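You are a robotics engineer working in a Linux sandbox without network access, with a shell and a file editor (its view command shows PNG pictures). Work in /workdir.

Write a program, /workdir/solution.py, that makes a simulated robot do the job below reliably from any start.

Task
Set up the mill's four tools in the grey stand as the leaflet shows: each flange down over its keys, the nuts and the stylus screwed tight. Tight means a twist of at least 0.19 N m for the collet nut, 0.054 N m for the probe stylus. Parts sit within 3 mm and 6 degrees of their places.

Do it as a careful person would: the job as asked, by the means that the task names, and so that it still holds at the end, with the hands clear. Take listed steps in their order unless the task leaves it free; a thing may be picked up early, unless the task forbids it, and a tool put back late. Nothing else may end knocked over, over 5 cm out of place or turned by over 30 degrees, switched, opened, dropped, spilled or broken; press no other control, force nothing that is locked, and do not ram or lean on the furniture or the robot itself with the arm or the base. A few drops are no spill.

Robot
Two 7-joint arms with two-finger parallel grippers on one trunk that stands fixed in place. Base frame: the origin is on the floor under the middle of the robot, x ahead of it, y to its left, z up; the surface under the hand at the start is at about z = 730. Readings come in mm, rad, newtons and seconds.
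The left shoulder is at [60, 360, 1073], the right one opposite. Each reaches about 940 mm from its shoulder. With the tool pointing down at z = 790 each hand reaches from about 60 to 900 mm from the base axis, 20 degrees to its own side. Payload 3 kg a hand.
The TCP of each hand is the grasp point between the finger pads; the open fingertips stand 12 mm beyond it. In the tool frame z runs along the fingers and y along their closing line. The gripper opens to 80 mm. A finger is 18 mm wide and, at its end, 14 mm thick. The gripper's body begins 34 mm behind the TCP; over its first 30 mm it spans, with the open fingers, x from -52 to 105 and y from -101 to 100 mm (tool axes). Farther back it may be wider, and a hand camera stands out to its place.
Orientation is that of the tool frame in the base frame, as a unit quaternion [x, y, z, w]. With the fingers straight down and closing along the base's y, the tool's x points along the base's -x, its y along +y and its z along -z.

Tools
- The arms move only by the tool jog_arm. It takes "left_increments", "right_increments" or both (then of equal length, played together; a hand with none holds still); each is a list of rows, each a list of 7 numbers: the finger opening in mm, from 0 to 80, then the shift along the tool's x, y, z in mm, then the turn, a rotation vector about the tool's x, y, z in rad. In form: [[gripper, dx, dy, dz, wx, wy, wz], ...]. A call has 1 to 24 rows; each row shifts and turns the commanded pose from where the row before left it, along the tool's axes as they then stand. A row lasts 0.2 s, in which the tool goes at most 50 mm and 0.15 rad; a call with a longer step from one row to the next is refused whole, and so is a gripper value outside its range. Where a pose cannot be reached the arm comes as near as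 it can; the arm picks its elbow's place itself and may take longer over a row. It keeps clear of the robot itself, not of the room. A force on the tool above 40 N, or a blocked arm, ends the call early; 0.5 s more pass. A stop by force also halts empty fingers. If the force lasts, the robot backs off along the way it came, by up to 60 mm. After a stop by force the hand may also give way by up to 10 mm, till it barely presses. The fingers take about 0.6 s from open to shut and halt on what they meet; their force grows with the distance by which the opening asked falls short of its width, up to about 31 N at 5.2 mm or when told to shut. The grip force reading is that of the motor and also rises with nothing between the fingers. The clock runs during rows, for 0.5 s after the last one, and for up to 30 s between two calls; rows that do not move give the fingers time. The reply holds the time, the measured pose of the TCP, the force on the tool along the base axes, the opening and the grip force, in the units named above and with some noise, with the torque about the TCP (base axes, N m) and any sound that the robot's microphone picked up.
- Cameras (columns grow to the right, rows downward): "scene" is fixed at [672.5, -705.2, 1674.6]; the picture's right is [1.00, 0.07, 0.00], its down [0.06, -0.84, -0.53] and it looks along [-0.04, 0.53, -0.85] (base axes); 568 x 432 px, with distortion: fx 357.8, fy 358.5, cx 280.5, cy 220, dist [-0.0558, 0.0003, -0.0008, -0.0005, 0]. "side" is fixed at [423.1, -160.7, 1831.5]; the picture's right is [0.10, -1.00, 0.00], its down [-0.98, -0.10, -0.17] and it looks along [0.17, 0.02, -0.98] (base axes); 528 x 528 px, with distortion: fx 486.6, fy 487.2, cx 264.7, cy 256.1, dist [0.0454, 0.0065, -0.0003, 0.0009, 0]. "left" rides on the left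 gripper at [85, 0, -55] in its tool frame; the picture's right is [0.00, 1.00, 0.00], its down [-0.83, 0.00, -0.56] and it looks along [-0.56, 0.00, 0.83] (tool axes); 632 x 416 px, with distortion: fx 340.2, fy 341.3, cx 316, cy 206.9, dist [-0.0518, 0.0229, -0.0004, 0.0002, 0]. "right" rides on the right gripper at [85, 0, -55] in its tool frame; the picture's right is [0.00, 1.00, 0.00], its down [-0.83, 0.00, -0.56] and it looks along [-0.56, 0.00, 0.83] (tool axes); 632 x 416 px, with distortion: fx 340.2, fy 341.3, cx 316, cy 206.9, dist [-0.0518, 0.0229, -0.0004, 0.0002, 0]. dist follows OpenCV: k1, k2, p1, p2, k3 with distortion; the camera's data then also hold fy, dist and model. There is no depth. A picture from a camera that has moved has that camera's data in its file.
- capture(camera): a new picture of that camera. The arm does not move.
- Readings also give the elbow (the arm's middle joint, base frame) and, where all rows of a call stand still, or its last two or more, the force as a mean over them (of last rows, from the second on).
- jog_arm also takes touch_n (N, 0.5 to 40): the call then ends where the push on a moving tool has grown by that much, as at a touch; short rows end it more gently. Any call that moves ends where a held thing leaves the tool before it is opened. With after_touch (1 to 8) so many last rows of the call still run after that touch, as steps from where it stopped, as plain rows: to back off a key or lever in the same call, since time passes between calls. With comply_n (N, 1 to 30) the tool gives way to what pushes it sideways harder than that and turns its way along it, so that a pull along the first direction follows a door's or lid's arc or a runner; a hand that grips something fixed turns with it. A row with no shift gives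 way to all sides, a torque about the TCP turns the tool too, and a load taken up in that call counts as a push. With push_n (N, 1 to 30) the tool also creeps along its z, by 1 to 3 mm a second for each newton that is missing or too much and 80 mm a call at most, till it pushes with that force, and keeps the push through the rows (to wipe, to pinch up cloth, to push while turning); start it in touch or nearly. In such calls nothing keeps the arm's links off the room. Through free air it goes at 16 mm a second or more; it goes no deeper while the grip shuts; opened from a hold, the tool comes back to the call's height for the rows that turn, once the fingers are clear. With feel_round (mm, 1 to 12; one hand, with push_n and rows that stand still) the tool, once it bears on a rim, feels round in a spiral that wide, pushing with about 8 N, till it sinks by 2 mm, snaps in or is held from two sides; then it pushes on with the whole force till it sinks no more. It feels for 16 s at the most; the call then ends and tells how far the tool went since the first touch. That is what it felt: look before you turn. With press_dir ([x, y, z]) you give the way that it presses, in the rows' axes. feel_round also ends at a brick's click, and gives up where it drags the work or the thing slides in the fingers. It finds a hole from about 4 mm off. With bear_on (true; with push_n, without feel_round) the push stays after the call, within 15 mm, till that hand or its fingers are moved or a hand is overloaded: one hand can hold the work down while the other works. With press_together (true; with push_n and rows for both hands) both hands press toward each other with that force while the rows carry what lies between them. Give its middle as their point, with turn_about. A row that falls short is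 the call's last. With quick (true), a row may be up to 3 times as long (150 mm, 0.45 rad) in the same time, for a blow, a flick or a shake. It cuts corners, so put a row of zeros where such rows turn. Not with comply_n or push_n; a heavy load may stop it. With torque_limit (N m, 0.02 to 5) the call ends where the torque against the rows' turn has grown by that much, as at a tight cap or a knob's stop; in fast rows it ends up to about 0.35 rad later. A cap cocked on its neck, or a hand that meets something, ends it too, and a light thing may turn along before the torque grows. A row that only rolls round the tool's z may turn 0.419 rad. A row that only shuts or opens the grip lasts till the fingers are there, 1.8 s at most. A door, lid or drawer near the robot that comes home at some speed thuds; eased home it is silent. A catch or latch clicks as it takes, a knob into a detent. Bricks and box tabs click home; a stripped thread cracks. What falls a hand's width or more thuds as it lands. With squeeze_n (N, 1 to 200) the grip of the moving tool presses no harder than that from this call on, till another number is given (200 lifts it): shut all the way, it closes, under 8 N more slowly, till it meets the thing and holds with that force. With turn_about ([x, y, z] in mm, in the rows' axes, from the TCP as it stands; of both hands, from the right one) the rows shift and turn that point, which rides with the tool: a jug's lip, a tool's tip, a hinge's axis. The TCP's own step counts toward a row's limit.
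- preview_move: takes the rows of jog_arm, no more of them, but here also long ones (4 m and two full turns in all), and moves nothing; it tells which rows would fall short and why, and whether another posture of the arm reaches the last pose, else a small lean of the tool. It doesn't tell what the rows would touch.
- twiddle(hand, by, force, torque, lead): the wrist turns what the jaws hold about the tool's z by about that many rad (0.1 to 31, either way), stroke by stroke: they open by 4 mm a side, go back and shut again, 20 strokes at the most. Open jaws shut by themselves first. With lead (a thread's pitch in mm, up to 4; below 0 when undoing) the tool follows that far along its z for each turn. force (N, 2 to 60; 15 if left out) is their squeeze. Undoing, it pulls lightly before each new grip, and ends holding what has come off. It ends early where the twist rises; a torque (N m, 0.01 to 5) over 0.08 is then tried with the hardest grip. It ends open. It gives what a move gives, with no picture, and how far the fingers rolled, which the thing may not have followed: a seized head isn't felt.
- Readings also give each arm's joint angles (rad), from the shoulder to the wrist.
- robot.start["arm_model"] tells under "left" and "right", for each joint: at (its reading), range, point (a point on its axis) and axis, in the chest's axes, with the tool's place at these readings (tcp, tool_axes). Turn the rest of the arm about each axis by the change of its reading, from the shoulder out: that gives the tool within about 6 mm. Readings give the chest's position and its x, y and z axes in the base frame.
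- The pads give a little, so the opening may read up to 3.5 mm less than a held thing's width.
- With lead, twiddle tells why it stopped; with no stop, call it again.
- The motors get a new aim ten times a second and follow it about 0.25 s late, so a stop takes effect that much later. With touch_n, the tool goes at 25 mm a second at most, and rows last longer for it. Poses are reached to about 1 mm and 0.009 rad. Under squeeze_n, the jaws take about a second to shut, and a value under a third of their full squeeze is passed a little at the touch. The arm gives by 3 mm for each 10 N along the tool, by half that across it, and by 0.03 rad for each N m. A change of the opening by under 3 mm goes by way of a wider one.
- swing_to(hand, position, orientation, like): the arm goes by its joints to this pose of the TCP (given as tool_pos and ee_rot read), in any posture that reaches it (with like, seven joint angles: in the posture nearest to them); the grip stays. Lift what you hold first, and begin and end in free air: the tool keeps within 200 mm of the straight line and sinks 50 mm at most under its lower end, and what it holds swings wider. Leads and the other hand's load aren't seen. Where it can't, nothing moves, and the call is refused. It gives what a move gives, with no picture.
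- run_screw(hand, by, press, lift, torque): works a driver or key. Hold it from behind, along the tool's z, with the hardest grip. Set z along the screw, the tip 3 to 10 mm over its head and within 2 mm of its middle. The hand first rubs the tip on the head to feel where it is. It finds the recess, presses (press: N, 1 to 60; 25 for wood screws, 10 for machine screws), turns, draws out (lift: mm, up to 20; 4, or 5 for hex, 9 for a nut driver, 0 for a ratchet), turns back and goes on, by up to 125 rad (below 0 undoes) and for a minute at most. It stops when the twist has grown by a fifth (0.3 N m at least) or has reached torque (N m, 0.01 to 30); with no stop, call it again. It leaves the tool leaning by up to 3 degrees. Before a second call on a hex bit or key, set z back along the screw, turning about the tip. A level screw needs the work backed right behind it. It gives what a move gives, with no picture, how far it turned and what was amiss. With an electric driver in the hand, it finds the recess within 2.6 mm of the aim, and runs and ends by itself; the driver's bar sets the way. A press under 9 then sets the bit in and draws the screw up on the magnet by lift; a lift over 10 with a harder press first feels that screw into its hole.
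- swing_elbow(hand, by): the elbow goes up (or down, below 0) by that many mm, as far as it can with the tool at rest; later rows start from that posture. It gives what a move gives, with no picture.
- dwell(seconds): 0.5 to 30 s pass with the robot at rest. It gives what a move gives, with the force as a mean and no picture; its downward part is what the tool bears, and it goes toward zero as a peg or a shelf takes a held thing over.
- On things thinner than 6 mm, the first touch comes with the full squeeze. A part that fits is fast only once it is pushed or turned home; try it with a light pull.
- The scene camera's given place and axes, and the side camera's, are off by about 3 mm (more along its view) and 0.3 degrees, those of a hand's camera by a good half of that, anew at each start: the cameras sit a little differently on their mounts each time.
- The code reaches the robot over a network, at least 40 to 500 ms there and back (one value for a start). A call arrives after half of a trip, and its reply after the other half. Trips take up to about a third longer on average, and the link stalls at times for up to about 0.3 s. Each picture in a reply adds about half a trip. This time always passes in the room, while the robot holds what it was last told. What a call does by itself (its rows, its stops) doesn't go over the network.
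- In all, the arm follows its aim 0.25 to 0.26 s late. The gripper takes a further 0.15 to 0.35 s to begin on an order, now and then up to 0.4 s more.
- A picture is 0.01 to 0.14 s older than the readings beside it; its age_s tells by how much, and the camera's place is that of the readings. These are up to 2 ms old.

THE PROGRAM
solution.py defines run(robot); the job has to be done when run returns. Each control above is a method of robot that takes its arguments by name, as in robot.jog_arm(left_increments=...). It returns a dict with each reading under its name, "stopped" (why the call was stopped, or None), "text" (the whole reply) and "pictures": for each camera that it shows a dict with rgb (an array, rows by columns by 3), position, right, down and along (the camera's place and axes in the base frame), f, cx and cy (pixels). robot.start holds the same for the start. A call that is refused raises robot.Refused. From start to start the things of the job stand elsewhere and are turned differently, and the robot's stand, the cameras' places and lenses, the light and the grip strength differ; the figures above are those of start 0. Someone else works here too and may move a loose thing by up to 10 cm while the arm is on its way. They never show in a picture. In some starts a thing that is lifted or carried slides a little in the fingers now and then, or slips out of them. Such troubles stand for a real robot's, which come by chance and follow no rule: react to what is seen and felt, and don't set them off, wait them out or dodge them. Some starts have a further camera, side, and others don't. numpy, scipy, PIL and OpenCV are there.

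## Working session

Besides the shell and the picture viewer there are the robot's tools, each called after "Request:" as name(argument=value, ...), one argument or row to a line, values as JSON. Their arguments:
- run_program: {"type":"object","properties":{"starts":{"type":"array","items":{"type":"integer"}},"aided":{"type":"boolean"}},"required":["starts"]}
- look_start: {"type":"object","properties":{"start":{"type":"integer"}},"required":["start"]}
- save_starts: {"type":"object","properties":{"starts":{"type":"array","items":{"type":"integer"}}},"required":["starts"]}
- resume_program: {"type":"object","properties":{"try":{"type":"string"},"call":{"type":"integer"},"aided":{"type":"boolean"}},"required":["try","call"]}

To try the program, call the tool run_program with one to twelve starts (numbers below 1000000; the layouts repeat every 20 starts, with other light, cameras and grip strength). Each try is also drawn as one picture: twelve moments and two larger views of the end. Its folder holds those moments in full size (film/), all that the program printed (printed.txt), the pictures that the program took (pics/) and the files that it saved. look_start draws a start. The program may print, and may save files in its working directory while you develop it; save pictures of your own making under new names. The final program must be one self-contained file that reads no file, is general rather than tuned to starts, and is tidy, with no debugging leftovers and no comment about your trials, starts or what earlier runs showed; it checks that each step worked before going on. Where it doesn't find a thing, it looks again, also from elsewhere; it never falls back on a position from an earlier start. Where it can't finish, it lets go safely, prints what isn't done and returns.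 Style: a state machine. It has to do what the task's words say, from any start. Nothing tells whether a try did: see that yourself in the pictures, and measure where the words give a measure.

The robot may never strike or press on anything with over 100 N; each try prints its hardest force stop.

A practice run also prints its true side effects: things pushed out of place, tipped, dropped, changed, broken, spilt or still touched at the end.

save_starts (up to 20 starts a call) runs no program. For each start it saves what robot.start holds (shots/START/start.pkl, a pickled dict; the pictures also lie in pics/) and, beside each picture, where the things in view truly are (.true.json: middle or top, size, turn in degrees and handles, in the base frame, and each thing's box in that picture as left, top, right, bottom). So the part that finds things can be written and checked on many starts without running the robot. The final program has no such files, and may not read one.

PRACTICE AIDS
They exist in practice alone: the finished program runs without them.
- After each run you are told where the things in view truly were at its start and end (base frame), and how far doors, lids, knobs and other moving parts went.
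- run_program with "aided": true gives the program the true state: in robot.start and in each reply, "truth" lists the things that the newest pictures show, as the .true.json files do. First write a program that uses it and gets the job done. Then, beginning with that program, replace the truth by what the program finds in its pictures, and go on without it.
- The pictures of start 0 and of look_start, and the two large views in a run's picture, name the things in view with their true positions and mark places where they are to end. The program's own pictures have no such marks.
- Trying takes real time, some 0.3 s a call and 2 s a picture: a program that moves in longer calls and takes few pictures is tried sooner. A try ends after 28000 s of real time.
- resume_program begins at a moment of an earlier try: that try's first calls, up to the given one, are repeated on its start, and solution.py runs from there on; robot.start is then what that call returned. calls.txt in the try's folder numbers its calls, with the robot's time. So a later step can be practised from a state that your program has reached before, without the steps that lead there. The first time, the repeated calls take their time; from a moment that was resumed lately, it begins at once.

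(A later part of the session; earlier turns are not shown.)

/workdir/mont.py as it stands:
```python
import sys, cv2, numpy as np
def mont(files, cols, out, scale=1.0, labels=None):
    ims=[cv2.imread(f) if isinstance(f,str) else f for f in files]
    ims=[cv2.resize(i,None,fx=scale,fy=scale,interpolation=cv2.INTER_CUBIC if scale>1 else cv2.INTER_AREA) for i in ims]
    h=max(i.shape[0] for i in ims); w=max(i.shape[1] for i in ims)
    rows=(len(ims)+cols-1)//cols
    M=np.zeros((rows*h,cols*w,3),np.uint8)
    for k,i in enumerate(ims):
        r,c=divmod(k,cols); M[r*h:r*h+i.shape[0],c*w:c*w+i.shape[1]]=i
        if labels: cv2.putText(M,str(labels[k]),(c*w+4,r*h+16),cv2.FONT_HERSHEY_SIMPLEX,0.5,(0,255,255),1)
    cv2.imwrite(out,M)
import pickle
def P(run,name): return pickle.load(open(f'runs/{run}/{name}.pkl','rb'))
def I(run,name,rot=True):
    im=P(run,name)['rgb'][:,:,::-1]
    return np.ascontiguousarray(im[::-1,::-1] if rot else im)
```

```bash
cd /workdir; for s in 8 13 9 10 12; do echo "== $s"; grep "LANDED\|LOST" runs/012_start$s/printed.txt | sed 's/LANDED //; s/\.0//g' | paste -sd';' ; done; for s in 1 7; do grep "^curve" runs/012_start$s/printed.txt | head -62 | awk '{printf "%s:%s %s%s | ",$3,$4,$5,$6; if($7!="[]") printf "%s ",$0}'; echo; done; head -92 runs/012_start1/printed.txt | awk '{sub(/yaw.*/,"");sub(/\[[^]]*\] err/,"");printf "%-52s%s",$0,(NR%3?"":"\n")}'
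```

```text
== 8
D0 large ([555, -60, 747], -91, 0, [730, 765]);D1 medium ([557, -162, 742], -72, 83, [727, 757]);D2 small ([554, -255, 747], -87, 0, [730, 765]);D3 end mill ([596, -131, 738], 153, 90, [727, 749]);D4 chamfer ([555, -205, 736], 178, 90, [728, 744]);D5 drill ([564, -315, 734], -2, 90, [728, 740]);D6 stylus ([594, -245, 737], 174, 90, [728, 746]);D7 nut ([559, -84, 742], 180, 0, [730, 755]);D8 nut ([559, -59, 742], 178, 0, [730, 755]);D9 nut ([554, -138, 742], 171, 0, [730, 755]);DH0 chuck ([579, -331, 756], -8, 76, [697, 816]);DH1 chuck ([547, -191, 760], 81, 84, [709, 811]);DH2 chuck ([548, -229, 760], -68, 84, [713, 807]);DH3 probe ([531, -17, 762], -81, 90, [718, 805])
== 13
D0 large ([552, -64, 742], -139, 83, [725, 759]);D1 medium ([563, -179, 742], -26, 83, [723, 761]);D2 small ([552, -316, 747], -90, 0, [730, 765]);D3 end mill ([676, -101, 738], -8, 90, [730, 746]);D4 chamfer ([584, -199, 736], 66, 90, [729, 743]);D5 drill ([555, -339, 734], -179, 90, [729, 740]);D6 stylus ([552, -259, 737], -174, 90, [730, 744]);D7 nut ([550, -52, 742], 180, 0, [730, 755]);D8 nut ([554, -142, 742], 174, 0, [730, 755]);D9 nut ([602, -378, 751], 19, 90, [721, 781]);DH0 chuck ([521, -363, 758], -84, 80, [703, 814]);DH1 chuck ([555, -225, 757], -78, 76, [698, 816]);DH2 chuck ([608, -129, 757], -66, 76, [697, 816]);DH3 probe ([557, -45, 783], -97, 82, [731, 835])
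== 9
D0 large ([602, -47, 742], -41, 83, [723, 761]);D1 medium ([586, -183, 747], -90, 0, [730, 765]);D2 small ([589, -285, 747], -91, 0, [730, 765]);D3 end mill ([328, -262, 8], 178, 90, [-2, 18]);D4 chamfer ([625, -207, 736], 144, 90, [728, 744]);D5 drill ([681, -295, 734], -172, 90, [729, 740]);D6 stylus ([589, -216, 737], 1, 90, [729, 745]);D7 nut ([540, 3, 742], -74, 180, [730, 755]);D8 nut ([595, -150, 742], 178, 0, [730, 755]);D9 nut ([592, -382, 742], 177, 0, [730, 755]);DH0 chuck ([555, -337, 756], -108, 76, [697, 816]);DH1 chuck ([594, -241, 756], 39, 76, [697, 816]);DH2 chuck ([551, -342, 756], -107, 76, [701, 812]);DH3 probe ([435, 24, 762], -11, 90, [718, 805])
== 10
LOST large;D0 large ([547, -518, 765], -55, 73, [746, 784]);D1 medium ([589, -174, 742], -101, 83, [727, 757]);D2 small ([585, -303, 742], -133, 83, [725, 758]);D3 end mill ([555, -142, 738], 134, 90, [730, 746]);D4 chamfer ([554, -249, 736], 140, 90, [728, 744]);D5 drill ([590, -308, 734], -179, 90, [729, 739]);D6 stylus ([666, -276, 737], 97, 90, [728, 746]);D7 nut ([589, -46, 742], -179, 0, [730, 755]);D8 nut ([605, -93, 742], 179, 180, [730, 755]);D9 nut ([591, -294, 751], -168, 90, [724, 778]);DH0 chuck ([540, -355, 757], -107, 76, [697, 817]);DH1 chuck ([576, -288, 757], -120, 76, [706, 807]);DH2 chuck ([574, -294, 757], -119, 76, [702, 812]);DH3 probe ([598, -50, 838], -75, 0, [755, 921])
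== 12
D0 large ([644, -50, 841], -91, 0, [824, 859]);D1 medium ([641, -155, 841], -90, 0, [824, 859]);D2 small ([641, -294, 841], -90, 0, [824, 859]);D3 end mill ([640, -91, 861], -151, 0, [824, 898]);D4 chamfer ([638, -262, 830], 29, 90, [823, 837]);D5 drill ([640, -385, 734], 80, 90, [730, 738]);D6 stylus ([709, -332, 737], -48, 90, [729, 745]);D7 nut ([633, 13, 745], 148, 171, [728, 762]);D8 nut ([554, -96, 742], -23, 0, [730, 755]);D9 nut ([651, -396, 754], 58, 65, [729, 779]);DH0 chuck ([561, -332, 758], -144, 80, [714, 802]);DH1 chuck ([629, -163, 757], -133, 76, [696, 817]);DH2 chuck ([685, -130, 757], 171, 76, [705, 809]);DH3 probe ([447, -1, 762], 14, 90, [718, 805])
187:-0.03 [-0.01,0.01] | 184:0.11 [0.11,0.07] | 181:0.14 [0.17,0.12] | 178:0.18 [0.22,0.18] | 175:0.23 [0.22,0.19] | 172:0.23 [0.21,0.2] | 169:0.3 [0.33,0.31] | 166:0.3 [0.27,0.28] | 163:-0.05 [-0.09,-0.03] | 160:0.04 [0.06,0.05] | 157:0.53 [0.5,0.48] | 154:0.51 [0.48,0.44] | 151:0.38 [0.39,0.35] | 148:0.43 [0.35,0.28] | 145:0.28 [0.29,0.28] | 142:0.24 [0.25,0.21] | 139:0.18 [0.15,0.14] | 136:0.08 [0.05,0.06] | 133:-0.02 [0.0,-0.02] | 130:0.06 [0.04,0.08] | 127:0.44 [0.4,0.42] | 124:0.46 [0.46,0.43] | 121:0.41 [0.4,0.36] | 118:0.39 [0.34,0.39] | 115:0.26 [0.27,0.28] | 112:0.25 [0.23,0.2] | 109:0.16 [0.2,0.16] | 106:0.07 [0.04,0.05] | 103:0.01 [-0.05,-0.05] | 100:0.22 [0.17,0.16] | 97:0.56 [0.55,0.54] | 94:0.58 [0.52,0.51] | 91:0.44 [0.46,0.46] | 88:0.39 [0.36,0.35] | 85:0.3 [0.29,0.3] | 82:0.22 [0.25,0.19] | 79:0.13 [0.15,0.12] | 76:0.12 [0.12,0.1] | 73:-0.05 [-0.07,-0.03] | 70:0.12 [0.11,0.11] | 125:0.04 [0.0,-0.02] | 120:0.06 [0.03,0.07] | 115:0.11 [0.14,0.08] | 110:0.04 [0.09,0.04] | 105:0.02 [0.09,0.04] | 100:0.01 [0.03,0.04] | 95:0.02 [0.04,0.05] | 90:0.05 [0.09,0.08] | 85:0.04 [0.05,0.01] | 80:0.05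 [0.05,0.02] | 75:0.04 [0.04,0.05] | 70:0.1 [0.08,0.09] | 65:0.0 [0.12,0.09] | 60:0.07 [0.06,0.04] | 55:0.04 [0.02,0.05] | 50:0.14 [0.09,0.09] | 45:0.05 [0.05,0.04] | 40:0.0 [0.0,0.04] | 35:0.05 [0.04,0.05] | 30:0.1 [0.1,0.09] | 25:0.03 [0.03,0.06] | 20:0.05 [0.06,0.03] | 
187:0.26 [0.2,0.19] | 184:0.26 [0.22,0.29] | 181:0.32 [0.31,0.29] | 178:0.06 [0.01,0.02] | 175:0.05 [0.02,0.03] | 172:0.05 [0.1,0.1] | 169:0.32 [0.3,0.3] | 166:0.25 [0.26,0.21] | 163:0.13 [0.18,0.12] | 160:-0.04 [-0.05,-0.03] | 157:-0.11 [-0.08,-0.1] | 154:0.58 [0.56,0.57] | 151:0.72 [0.75,0.72] | 148:0.61 [0.55,0.55] | 145:0.52 [0.54,0.52] | 142:0.41 [0.4,0.48] | 139:0.36 [0.41,0.36] | 136:0.19 [0.21,0.17] | 133:0.11 [0.11,0.11] | 130:-0.02 [-0.02,-0.05] | 127:-0.08 [-0.04,-0.09] | 124:0.61 [0.64,0.54] | 121:0.76 [0.74,0.72] | 118:0.64 [0.57,0.61] | 115:0.55 [0.54,0.61] | 112:0.44 [0.39,0.4] | 109:0.36 [0.38,0.32] | 106:0.21 [0.24,0.24] | 103:0.15 [0.15,0.12] | 100:0.01 [0.0,0.03] | 97:0.05 [-0.02,0.03] | 94:0.55 [0.43,0.48] | 91:0.72 [0.68,0.67] | 88:0.61 [0.57,0.66] | 85:0.56 [0.51,0.57] | 82:0.48 [0.45,0.47] | 79:0.4 [0.35,0.37] | 76:0.25 [0.25,0.23] | 73:0.16 [0.16,0.16] | 70:0.0 [-0.01,0.01] | 125:0.09 [0.1,0.03] | 120:0.13 [0.14,0.11] | 115:0.06 [0.05,0.03] | 110:0.05 [-0.03,-0.02] | 105:0.04 [0.05,0.04] | 100:0.1 [0.05,0.06] | 95:0.15 [0.09,0.12] | 90:0.01 [0.03,-0.01] | 85:-0.04 [-0.06,-0.06] | 80:0.03 [0.06,-0.02] | 75:0.1 [0.11,0.11] | 70:0.08 [0.07,0.04] | 65:-0.01 [-0.06,0.0] | 60:-0.01 [-0.05,0.02] | 55:0.12 [0.09,0.09] | 50:0.17 [0.11,0.12] | 45:-0.02 [0.02,-0.02] | 40:-0.02 [-0.02,-0.07] | 35:0.02 [0.1,0.09] | 30:0.1 [0.09,0.12] | 25:0.05 [0.03,0.04] | 20:0.0 [-0.02,0.04] | 
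   2.2 go  [ 0.3  0.6 -1. ] [-4. -2.  0.]              4.4 go  [-2.   2.9 -0.8] [0. 0. 0.]                 6.2 dwell  [-2.   3.  -0.5] [0. 0. 0.]           
   8.0 dwell  [-2.   3.  -0.5] [0. 0. 0.]              9.8 dwell  [-2.   3.  -0.5] [0. 0. 0.]             11.5 dwell  [-2.   3.  -0.5] [0. 0. 0.]           
  12.6 zero  [-2.   3.  -0.5] [0. 0. 0.]              13.6 zero  [-2.   3.  -0.5] [0. 0. 0.]              14.6 zero  [-2.   3.  -0.5] [0. 0. 0.]            
  15.6 zero  [-2.   3.  -0.5] [0. 0. 0.]              16.5 zero  [-2.   3.  -0.5] [0. 0. 0.]              17.5 x+.3  [-1.5  1.5 -0.3] [0. 0. 0.]            
  18.5 x+.3  [-0.7  1.5 -0.5] [0. 0. 0.]              19.5 x+.3  [-0.2  1.  -0.6] [0. 0. 0.]              20.4 x+.3  [0.4 0.6 0.5] [0. 0. 0.]               
  21.4 x+.3  [0.  0.6 0.4] [0. 0. 0.]                 22.3 x+.3  [-0.3  0.6  0.4] [0. 0. 0.]              23.3 x-.3  [0.  0.6 0.4] [0. 0. 0.]               
  24.3 x-.3  [0.3 0.6 0.4] [0. 0. 0.]                 25.2 x-.3  [-0.7  0.   0.4] [0. 0. 0.]              26.2 x-.3  [-0.3  0.1  0.4] [0. 0. 0.]            
  27.2 x-.3  [0.  0.1 0.4] [0. 0. 0.]                 28.2 x-.3  [-0.8  0.4  0.3] [0. 0. 0.]              29.2 y+.3  [-0.7  0.1  0.4] [0. 0. 0.]            
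  30.2 y+.3  [-0.7 -0.2  0.4] [0. 0. 0.]              31.2 y+.3  [-0.7 -0.5  0.4] [0. 0. 0.]              32.2 y+.3  [-0.7 -0.8  0.4] [0. 0. 0.]            
  33.2 y+.3  [-0.4 -0.4  0.3] [0. 0. 0.]              34.1 y+.3  [-0.4 -0.8  0.3] [0. 0. 0.]              35.1 y-.3  [-0.4 -0.5  0.3] [0. 0. 0.]            
  36.1 y-.3  [-0.4 -0.2  0.3] [0. 0. 0.]              37.0 y-.3  [-0.4  0.1  0.3] [0. 0. 0.]              38.0 y-.3  [ 0.4 -0.5  0.4] [0. 0. 0.]            
  39.1 y-.3  [ 0.4 -0.1  0.3] [0. 0. 0.]              40.1 y-.3  [0.4 0.2 0.4] [0. 0. 0.]                 41.1 z-3  [ 0.2 -0.2  0.9] [0. 0. 0.]             
  42.1 z-3  [0.1 0.  0.1] [0. 0. 0.]                  43.1 z-3  [ 0.4 -0.2  0.4] [0. 0. 0.]               44.1 z-3  [-0.5  0.3 -0.1] [0. 0. 0.]             
  45.1 z-3  [ 0.3 -0.1  0. ] [0. 0. 0.]               46.1 z-3  [ 0.2 -0.2  0.5] [0. 0. 0.]               47.0 z-3  [0.1 1.  0.3] [0. 0. 0.]                
  48.0 z-3  [0.1 0.9 0.5] [0. 0. 0.]                  49.1 z-3  [-0.1  0.1  0.6] [0. 0. 0.]               50.1 z-3  [-0.4 -0.1  0.7] [0. 0. 0.]             
  51.1 z+30  [ 0.4  1.  -1.2] [0. 0. 0.]              52.0 z-30  [0.  0.4 0.7] [ 0. -2.  0.]              53.0 z+30  [ 0.5  0.  -0.1] [0. 0. 0.]            
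  53.9 z-30  [0.5 0.2 1.7] [ 0. -2.  0.]              55.0 z+30  [ 1.4 -0.3  0.6] [0. 0. 0.]              56.1 z-30  [ 0.8 -0.1  0.1] [0. 0. 0.]            
  57.1 z+30  [0.7 0.1 0.2] [0. 0. 0.]                 58.1 z-30  [0.5 2.  1.6] [ 0. -2.  0.]              59.1 z+10  [ 0.2  0.5 -0.1] [0. 0. 0.]            
  60.9 z-10 touch  [-0.1 -0.3  0.3] [0. 0. 0.]        61.9 z+10  [-0.2 -0.7 -0.3] [0. 0. 0.]              63.6 z-10 touch  [ 0.2 -0.4  0.5] [0. 0. 0.]      
  64.6 z+10  [ 0.1  0.2 -0.4] [0. 0. 0.]              66.4 z-10 touch  [-0.3  0.1  0. ] [0. 0. 0.]        67.4 z+10  [ 0.  -0.5  0.5] [0. 0. 0.]            
  69.2 z-10 touch  [0.4 0.  0.6] [0. 0. 0.]           71.3 y-200  [-2.3 -1.4  0.8] [0. 0. 0.]             73.5 y+200  [-0.3 -0.9  0.9] [0. 0. 0.]           
  75.7 y-200  [ 0.1 -0.5 -0.5] [0. 0. 0.]             77.9 y+200  [ 0.9 -3.9  0.3] [0. 0. 0.]             80.0 y-200  [-0.7 -1.3  0.3] [0. 0. 0.]           
  82.2 y+200  [ 1.6  0.8 -0.3] [0. 0. 0.]             84.4 y-200  [ 0.4 -0.8  1.4] [0. 0. 0.]             86.6 y+200  [0.6 0.1 0.2] [0. 0. 0.]              
  88.3 dwell  [0.6 0.1 0.3] [0. 0. 0.]                90.1 dwell  [0.6 0.1 0.2] [0. 0. 0.]                91.9 dwell  [0.6 0.1 0.3] [0. 0. 0.]              
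  93.6 dwell  [0.6 0.1 0.2] [0. 0. 0.]                96.2 go  [ 0.5 -1.   1.2] [-4. -3. -1.]             97.9 fix  [ 0.6 -0.1 -0.3] [-1. -2. -1.]          
  99.2 fix  [-0.3  0.4 -0.3] [ 2.  8. -1.]           103.0 go  [-1.3  0.9 -1.1] [ 2.  8. -1.]            104.9 grip 0  [-1.1  0.9 -1.1] [ 3.  5. -1.]       
 107.0 lift  [-0.9 -0.3 -2.2] [ 1.  6. -1.]          109.6 carry  [-1.2  0.6 -2.5] [ 3.  4. -1.]           TRUE H0_held collet chuck [559.0, 173.0, 808.0] -65.0 0 [735.0, 882.0]
   TRUE H0_held collet chuck [670.0, -66.0, 916.0] -90.0 0 [842.0, 989.0]   TRUE H0_held collet chuck [641.0, 91.0, 808.0] -30.0 0 [735.0, 882.0] 112.2 down  [-1.5  0.5 -2.5] [3. 4. 1.]            
 113.3 fix  [ 0.1 -0.3  0.7] [3. 4. 1.]              115.7 seat  [-0.3  1.2  8.7] [-1. 10. -1.]         ON KEYS                                             
   TRUE H0_keys collet chuck [559.0, 173.0, 808.0] -65.0 0 [735.0, 882.0]   TRUE H0_keys collet chuck [670.0, -66.0, 813.0] -90.0 1 [739.0, 887.0]   TRUE H0_keys collet chuck [641.0, 91.0, 808.0] -30.0 0 [735.0, 882.0]
 117.8 roll  [0. 0. 0.] [0. 0. 0.]                   119.6 grip 62  [-0.1  0.1  0.1] [-2.  0.  4.]      
```

```bash
cd /workdir; cat > data.py <<'E'
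import json,glob,cv2,numpy as np
from mont import mont
def load(run):
    L=json.load(open(f'runs/{run}/log.json'))
    F=sorted(glob.glob(f'runs/{run}/pics/*_right.png'),key=lambda f:int(f.split('/')[-1].split('_')[0]))
    F=[f for f in F if not f.split('/')[-1].startswith('000')]
    assert len(F)==len(L),(len(F),len(L))
    out=[]
    for e,f in zip(L,F): e['file']=f;out.append(e)
    return out
def pic(e):
    c=json.load(open(e['file'][:-4]+'.json'));c['rgb']=cv2.imread(e['file'])[:,:,::-1].copy()
    for k in('position','right','down','along','dist'): c[k]=np.array(c[k],float)
    return c
_c={}
def get(run,name):
    if run not in _c: _c[run]=load(run)
    return [e for e in _c[run] if e['name']==name][0]
def im(run,name): return np.ascontiguousarray(cv2.imread(get(run,name)['file'])[::-1,::-1])
E
python3 - <<'E'
from data import *
R=['011_start%d'%s for s in (1,2,4,5,7)]
mont([im(r,n) for n in ('S0','S1','S2','T0') for r in R],5,'v/a.png',0.63)
E
```

```text
(no output)
```

View /workdir/v/a.png

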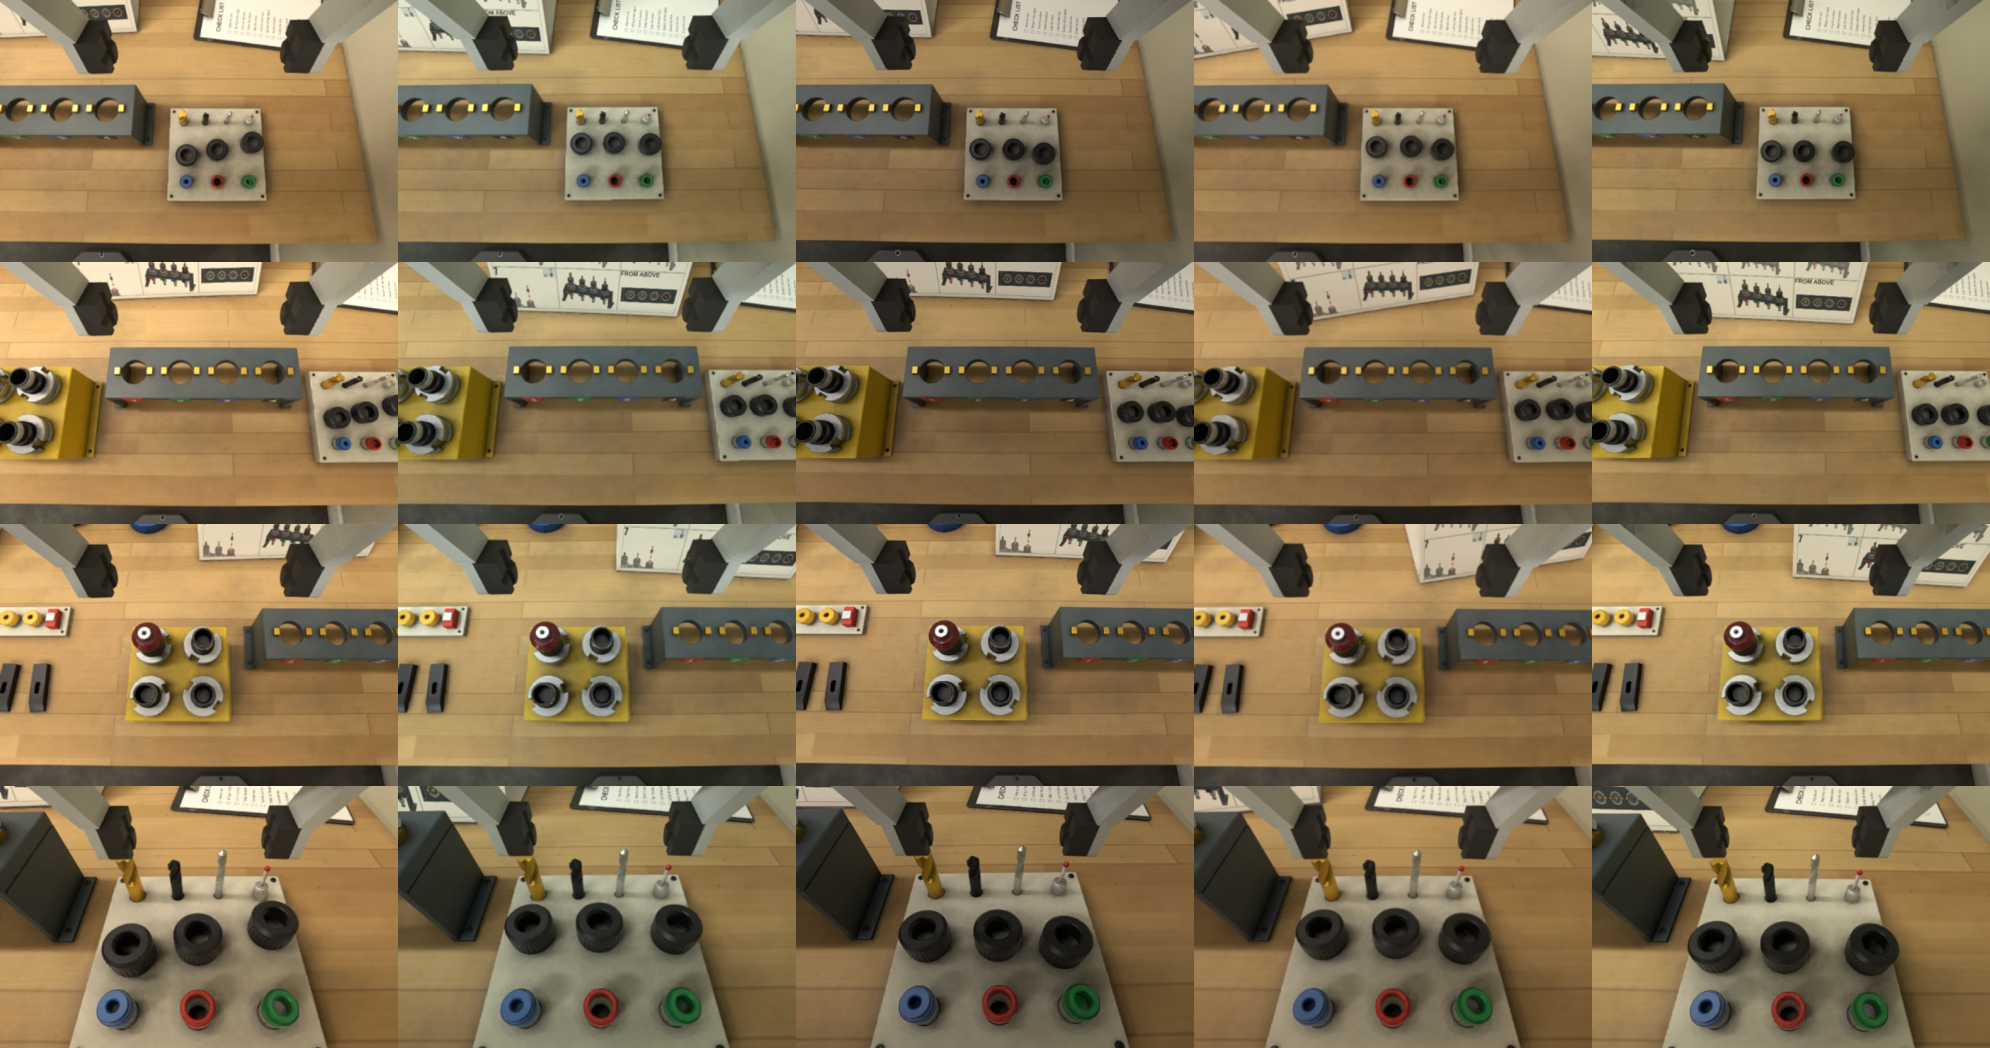

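```bash
cd /workdir && ls && cat exp/p1.py && cat geo.py data.py mont.py
```

```text
data.py
exp
geo.py
held.py
mont.py
pics
runs
shots
solution.py
start0
v
import numpy as np, cv2, pickle, math, json
from scipy.spatial.transform import Rotation as Rot
np.set_printoptions(suppress=True,linewidth=200,precision=1)
DOWN=np.diag([-1.0,1.0,-1.0])
def ori(yaw=0,pitch=0):
    return Rot.from_euler('ZY',[yaw,-pitch],degrees=True).as_matrix()@DOWN
class Lost(Exception): pass
class Arm:
    def __init__(s,robot,side):
        s.r=robot;s.side=side;s.last=robot.start;s.grip=80.0;s.log=[];s.holding=None
        s.sync(0,0)
    def g(s,k): return s.last[s.side+'_'+k]
    def meas(s):
        return np.array(s.g('tool_pos'),float),Rot.from_quat(s.g('ee_rot')).as_matrix()
    def sync(s,yaw=None,pitch=None):
        s.p,s.R=s.meas()
        y=math.degrees(math.atan2(-s.R[0,1],s.R[1,1]))
        ref=s.yaw if yaw is None else yaw
        s.yaw=ref+(y-ref+180)%360-180
        if pitch is not None: s.pitch=pitch
    def show(s,tag):
        m,Rm=s.meas()
        ex=[l[:170] for l in s.last['text'].split('\n') if not l.startswith(('clock','left_','right_','chest','left joints','right joints','stops so far','truth'))]
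        print('%6.1f'%s.last['clock'],tag,m,'err',m-s.p,(1000*Rot.from_matrix(Rm@s.R.T).as_rotvec()).round(0),'yaw %.0f'%s.yaw,'F',s.g('force'),'T',s.g('ft_torque'),'op',s.g('opening'),'j7',s.g('joint angles')[6],ex or '')
    def play(s,poses,tag,**k):
        # poses: (p,yaw,pitch,grip)
        for i in range(0,len(poses),24):
            rows=[];p,R=s.p,s.R;y0=s.yaw
            part=poses[i:i+24]
            for q,yaw,pitch,g in part:
                Rn=ori(yaw,pitch)
                rows.append([float(v) for v in [g,*(R.T@(q-p)),*Rot.from_matrix(R.T@Rn).as_rotvec()]]);p,R=q,Rn
            s.last=s.r.jog_arm(**{s.side+'_increments':rows},**k)
            s.p,s.R,s.yaw,s.pitch,s.grip=p,R,yaw,pitch,g
            s.show(tag)
            if s.last['stopped'] or 'push_n' in k:
                m,Rm=s.meas()
                j=int(np.argmin([np.linalg.norm(Rot.from_matrix(Rm.T@ori(a[1],a[2])).as_rotvec()) for a in part]))
                s.sync(part[j][1],part[j][2])
            if s.last['stopped']: break
        return s.last['stopped']
    def go(s,*wps,step=45,rstep=8,still=0,grip=None,tag='go',**k):
        poses=[];p,yaw,pitch=s.p,s.yaw,s.pitch;g=s.grip if grip is None else grip
        for w in wps:
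            q=np.array(w[:3],float);y1=w[3] if len(w)>3 else yaw;p1=w[4] if len(w)>4 else 0
            n=max(1,math.ceil(max(np.linalg.norm(q-p)/step,math.hypot(y1-yaw,p1-pitch)/rstep)))
            poses+=[(p+(q-p)*t,yaw+(y1-yaw)*t,pitch+(p1-pitch)*t,g) for t in np.arange(1,n+1)/n]
            p,yaw,pitch=q,y1,p1
        poses+=[poses[-1]]*still
        st=s.play(poses,tag,**k)
        if s.holding and s.g('opening')<s.holding-3.5: raise Lost()
        return st
    def roll(s,deg,dz=0,rate=0.4,tag='roll',**k):
        n=math.ceil(abs(math.radians(deg))/rate)
        rows=[[s.grip,0,0,0,0,0,math.radians(deg)/n]]*n
        if dz: rows=[[s.grip,0,0,dz/n,0,0,math.radians(deg)/n]]*n
        y0=s.yaw
        s.last=s.r.jog_arm(**{s.side+'_increments':rows},**k)
        s.p=s.p+s.R[:,2]*dz;s.R=s.R@Rot.from_rotvec([0,0,math.radians(deg)]).as_matrix();s.yaw-=deg
        if s.last['stopped'] or 'push_n' in k: s.sync(y0-deg/2)
        s.show(tag)
        return s.last['stopped']
    def fix(s,tol=0.45,n=2):
        p,yaw,pitch=s.p.copy(),s.yaw,s.pitch
        for i in range(n):
            m,Rm=s.meas()
            if np.abs(m-p)[:2].max()<tol and np.linalg.norm(Rot.from_matrix(Rm@s.R.T).as_rotvec())<0.008: break
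            s.p,s.R=m,Rm
            s.go((*p,yaw,pitch),still=1,tag='fix')
    def hand(s,g,**k):
        s.grip=g;s.last=s.r.jog_arm(**{s.side+'_increments':[[g,0,0,0,0,0,0]]},**k);s.show('grip %g'%g)
        s.holding=s.g('opening') if g==0 else None
    def snap(s,name,*names):
        r=s.r.capture(camera=s.side);t=r.get('truth') or []
        s.log.append(dict(name=name,tool=[float(v) for v in s.meas()[0]],rot=[float(v) for v in s.g('ee_rot')],yaw=s.yaw,pitch=s.pitch,opening=s.g('opening'),truth=t))
        json.dump(s.log,open('log.json','w'))
        for x in t:
            if any(n in x['name'] for n in names): print('   TRUE',name,x['name'],x['centre'],x['yaw'],x['tilt'],x['foot_top_z'])
        return t
PK=[(670,-66.4),(670,-148.4),(670,-230.4),(670,-312.4)]
def near(t,name,xy):
    c=[x for x in t if name in x['name']]
    return min(c,key=lambda x:np.hypot(x['centre'][0]-xy[0],x['centre'][1]-xy[1])) if c else None
def holder(A,k,x,y,slot):
    name='probe' if k==3 else 'chuck'
    y0=slot+75;y1=-15
    A.go((*A.p[:2],max(A.p[2],950)),(x,y,950,y0),grip=62,still=1)
    A.snap(f'H{k}_pre');A.fix()
    A.go((x,y,876),step=20,touch_n=10);A.hand(0)
    A.go((x,y,886),(x,y,1035),step=30,tag='lift')
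    px,py=PK[k]
    A.go((px,py,1035,y1),(px,py,985),step=40,still=2,tag='carry');A.fix(tol=1.5)
    A.snap(f'H{k}_held',name)
    A.go((px,py,896),step=22,still=2,tag='down');A.fix()
    A.go((px,py,871),step=3,touch_n=6,tag='seat')
    if A.p[2]>879:
        print('ON KEYS');A.snap(f'H{k}_keys',name)
        for d in (4,-8,4):
            A.roll(d,rate=0.015,push_n=5)
            if A.p[2]<879: break
    A.hand(62);A.go((px,py,950),step=30)
    A.snap(f'H{k}_put',name)
def small(A,tag,name,k,x,y,zg,op,yaw,yaw1,zc,zh,zend,touch,release=True):
    A.go((*A.p[:2],max(A.p[2],zc)),(x,y,max(A.p[2],zc),yaw),(x,y,zg+60),grip=op,still=1)
    t=A.snap(f'{tag}_pre',name)
    if name=='nut':
        c=near(t,'nut',(x,y))['centre'];print('NUT shift',c[0]-x,c[1]-y);x,y=c[:2]
        A.go((x,y,zg+60),still=1)
    A.fix()
    A.go((x,y,zg),step=20,touch_n=8);A.hand(0)
    px,py=PK[k]
    A.go((x,y,zg+25),step=15,tag='lift')
    A.go((x,y,zc),(px,py,zc,yaw1),(px,py,zh),step=40,still=2,tag='carry');A.fix()
    A.snap(f'{tag}_held',name)
    A.go((px,py,zend),step=3,touch_n=touch,tag='insert')
    if release:
        A.hand(op);A.go((px,py,zc),step=30)
        A.snap(f'{tag}_put',name)
def strokes(A,k,z,hi,lo,op,limit,n,name):
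    px,py=PK[k]
    for i in range(n):
        A.hand(op)
        if hi-A.yaw>1: A.roll(A.yaw-hi)
        A.go((px,py,z(i),hi),tag='centre');A.hand(0)
        if A.roll(hi-lo,rate=0.3,torque_limit=limit): return True
        if i%3==0: A.snap(f'{name}{k}_s{i}',name)
def lean(A,k,n):
    px,py=PK[k];P=-30
    def pose(yaw,g,dz=0,back=0):
        R=ori(yaw,P);return (np.array([px,py,889.0+dz])-R[:,2]*(8+back),yaw,P,g)
    def arc(a,b,g): return [pose(y,g) for y in np.linspace(a,b,math.ceil(abs(a-b)/8)+1)[1:]]
    A.hand(54);A.go((px,py,990))
    q=pose(-60,54,dz=70)[0];A.go((*q,-60,P),still=1);A.fix()
    A.go((*pose(-60,54)[0],-60,P),step=6,touch_n=6,tag='lean in')
    for i in range(n):
        A.play(arc(A.yaw,-12,54),'back',touch_n=8) if i==0 else A.play(arc(A.yaw,-12,54),'back')
        A.hand(0)
        st=A.play(arc(-12,-108,0),'lean',torque_limit=0.3)
        if i%3==0 or st: A.snap(f'lean{i}','nut','chuck','drill')
        if st: break
        A.hand(54)
    A.play([pose(A.yaw-2*j,0) for j in range(1,7)],'check',torque_limit=0.45)
    A.hand(54);A.go((*(A.p+[0,0,90]),A.yaw,P),step=20);A.go((px,py,1000,0))
def run(robot):
    A=Arm(robot,'right');L=Arm(robot,'left')
    L.go((450,480,1100));A.last=L.last
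    for i,y in enumerate((-480,-180,120)):
        A.go((600,y,1100,0,-20));t=A.snap(f'S{i}')
        if i==0: nuts=sorted([x['centre'][:2] for x in t if 'nut' in x['name']],key=lambda c:-c[1])
    A.go((600,132,970,0,-10));A.snap('R0')
    A.go((600,132,970,90,-10));A.snap('R1')
    for i,w in enumerate([(670,-230,930,-90),(670,-189,930,0),(670,-148,930,90),(670,-189,930,180)]):
        if i==0: A.go((670,-230,970,-90))
        A.go(w,still=1);A.snap(f'C{i}')
    def attempt(f,*a,**k):
        try: f(A,*a,**k);return True
        except Lost:
            print('LOST',a[:2]);A.holding=None;A.sync();A.r.dwell(seconds=2)
            A.snap('lost0','c','m','d','p');A.go((*A.p[:2],1060,A.yaw),grip=80)
            for i,y in enumerate((-480,-180,120)):
                A.go((600,y,1100,0,-20));A.snap(f'lost{i+1}','c','m','d','p')
            A.go((600,-180,1060,0))
            return False
    ok=[attempt(holder,k,*h) for k,h in enumerate([(559,91,-125),(559,173,-65),(641,91,-30),(641,173,-75)])]
    A.go((600,-512,960,0),(600,-512,880,0),still=1);A.snap('T0')
    A.go((600,-512,900,90),still=1);A.snap('T1')
    for k,(n,y) in enumerate([('large',-512),('medium',-570),('small',-454)]):
        ok[k]=ok[k] and attempt(small,f'K{k}',n,k,547,y,781,40,0,0,955,925,890,4)
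    for k,(n,y,d,top) in enumerate([('end mill',-446,16,808),('chamfer',-490,12,804),('drill',-534,8,814)]):
        L_=top-734
        ok[k]=ok[k] and attempt(small,f'M{k}',n,k,667,y,top-10,d+14,60,0,L_+910,L_+891,L_+845,5)
    for k in range(3):
        if not ok[k]: continue
        if not attempt(small,f'N{k}','nut',k,*nuts[k],784 if k==2 else 779,54,90,150,990,977,904 if k==2 else 899,4,release=False): continue
        A.holding=None
        A.roll(110,rate=0.14,push_n=3,tag='start');A.snap(f'N{k}_start','nut')
        if k==0: done=strokes(A,k,lambda i:903,190,-80,52,0.3,10,'nut')
        if k==1: done=strokes(A,k,lambda i:903,155,25,52,0.3,20,'nut')
        if k==2:
            strokes(A,k,lambda i:908.5,190,-80,52,0.3,1,'nut');lean(A,k,20);continue
        A.roll(12,rate=0.03,torque_limit=0.45,tag='check');A.snap(f'N{k}_tight','nut','chuck')
        A.hand(54);A.go((*PK[k],990),step=30);A.snap(f'N{k}_put')
    if ok[3] and attempt(small,'Y','stylus',3,667,-578,769,28,0,90,960,930,912,3,release=False):
        A.holding=None
        A.roll(170,rate=0.14,push_n=2,tag='start');A.snap('Y_start','stylus')
        z=A.p[2]
        strokes(A,3,lambda i:918.5,190,-90,24,0.1,10,'stylus')
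        A.snap('Y_tight','stylus','probe')
        A.hand(30);A.go((*PK[3],1000),step=30)
    A.go((620,-189,1000,0));A.snap('end','c','m','d','p')
import numpy as np, cv2
from mont import *
def Rc(c): return np.array([c['right'],c['down'],c['along']],float)
def K(c): return np.array([[c['f'],0,c['cx']],[0,c.get('fy',c['f']),c['cy']],[0,0,1]])
def proj(c,X):
    X=np.asarray(X,float);q=(X-np.array(c['position']))@Rc(c).T
    x=q[...,0]/q[...,2];y=q[...,1]/q[...,2];r=x*x+y*y
    k1,k2,p1,p2,k3=c['dist'];d=1+k1*r+k2*r*r+k3*r**3
    xd=x*d+2*p1*x*y+p2*(r+2*x*x);yd=y*d+p1*(r+2*y*y)+2*p2*x*y
    return np.stack([c['f']*xd+c['cx'],c['fy']*yd+c['cy']],-1)
def ray(c,uv):
    n=cv2.undistortPoints(np.array(uv,float).reshape(-1,1,2),K(c),np.array(c['dist'],float)).reshape(-1,2)
    return np.c_[n,np.ones(len(n))]@Rc(c)
def onz(c,uv,z):
    d=ray(c,uv);p=np.array(c['position']);return p+d*((z-p[2])/d[:,2])[:,None]
def ortho(c,z,x0,x1,y0,y1,s=4,grid=10):
    # rows: x descending; cols: y descending
    xs=np.arange(x1,x0,-1/s);ys=np.arange(y1,y0,-1/s)
    X,Y=np.meshgrid(xs,ys,indexing='ij')
    uv=proj(c,np.stack([X,Y,np.full_like(X,z)],-1)).astype(np.float32)
    im=cv2.remap(np.ascontiguousarray(c['rgb'][:,:,::-1]),uv[...,0],uv[...,1],cv2.INTER_CUBIC)
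    if grid:
        for x in np.arange(np.ceil(x0/grid)*grid,x1,grid):
            r=int(round((x1-x)*s));im[r:r+1,::4]=(255,255,0);cv2.putText(im,'%d'%x,(0,r),0,0.35,(0,255,255),1)
        for y in np.arange(np.ceil(y0/grid)*grid,y1,grid):
            r=int(round((y1-y)*s));im[::4,r:r+1]=(255,255,0);cv2.putText(im,'%d'%y,(r,10),0,0.35,(0,255,255),1)
    return im
def section(c,centre,w,z0,z1,s=6,grid=5,gain=1.0):
    # vertical plane through centre facing the camera
    d=np.array(centre[:2])-np.array(c['position'][:2]);d/=np.linalg.norm(d);e=np.array([d[1],-d[0]])
    us=np.arange(-w,w,1/s);zs=np.arange(z1,z0,-1/s)
    Z,U=np.meshgrid(zs,us,indexing='ij')
    uv=proj(c,np.stack([centre[0]+U*e[0],centre[1]+U*e[1],Z],-1)).astype(np.float32)
    im=cv2.remap(np.ascontiguousarray(c['rgb'][:,:,::-1]),uv[...,0],uv[...,1],cv2.INTER_CUBIC)
    im=(255*np.clip(im/255*gain,0,1)**0.8).astype(np.uint8)
    for z in np.arange(np.ceil(z0/grid)*grid,z1,grid):
        r=int(round((z1-z)*s));im[r:r+1,::5]=(255,255,0);cv2.putText(im,'%d'%z,(0,r),0,0.35,(0,255,255),1)
    for u in np.arange(np.ceil(-w/grid)*grid,w,grid):
        r=int(round((u+w)*s));im[::5,r:r+1]=(255,255,0);cv2.putText(im,'%d'%u,(r,10),0,0.35,(0,255,255),1)
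    return im
import json,glob,cv2,numpy as np
from mont import mont
def load(run):
    L=json.load(open(f'runs/{run}/log.json'))
    F=sorted(glob.glob(f'runs/{run}/pics/*_right.png'),key=lambda f:int(f.split('/')[-1].split('_')[0]))
    F=[f for f in F if not f.split('/')[-1].startswith('000')]
    assert len(F)==len(L),(len(F),len(L))
    out=[]
    for e,f in zip(L,F): e['file']=f;out.append(e)
    return out
def pic(e):
    c=json.load(open(e['file'][:-4]+'.json'));c['rgb']=cv2.imread(e['file'])[:,:,::-1].copy()
    for k in('position','right','down','along','dist'): c[k]=np.array(c[k],float)
    return c
_c={}
def get(run,name):
    if run not in _c: _c[run]=load(run)
    return [e for e in _c[run] if e['name']==name][0]
def im(run,name): return np.ascontiguousarray(cv2.imread(get(run,name)['file'])[::-1,::-1])
import sys, cv2, numpy as np
def mont(files, cols, out, scale=1.0, labels=None):
    ims=[cv2.imread(f) if isinstance(f,str) else f for f in files]
    ims=[cv2.resize(i,None,fx=scale,fy=scale,interpolation=cv2.INTER_CUBIC if scale>1 else cv2.INTER_AREA) for i in ims]
    h=max(i.shape[0] for i in ims); w=max(i.shape[1] for i in ims)
    rows=(len(ims)+cols-1)//cols
    M=np.zeros((rows*h,cols*w,3),np.uint8)
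    for k,i in enumerate(ims):
        r,c=divmod(k,cols); M[r*h:r*h+i.shape[0],c*w:c*w+i.shape[1]]=i
        if labels: cv2.putText(M,str(labels[k]),(c*w+4,r*h+16),cv2.FONT_HERSHEY_SIMPLEX,0.5,(0,255,255),1)
    cv2.imwrite(out,M)
import pickle
def P(run,name): return pickle.load(open(f'runs/{run}/{name}.pkl','rb'))
def I(run,name,rot=True):
    im=P(run,name)['rgb'][:,:,::-1]
    return np.ascontiguousarray(im[::-1,::-1] if rot else im)
```

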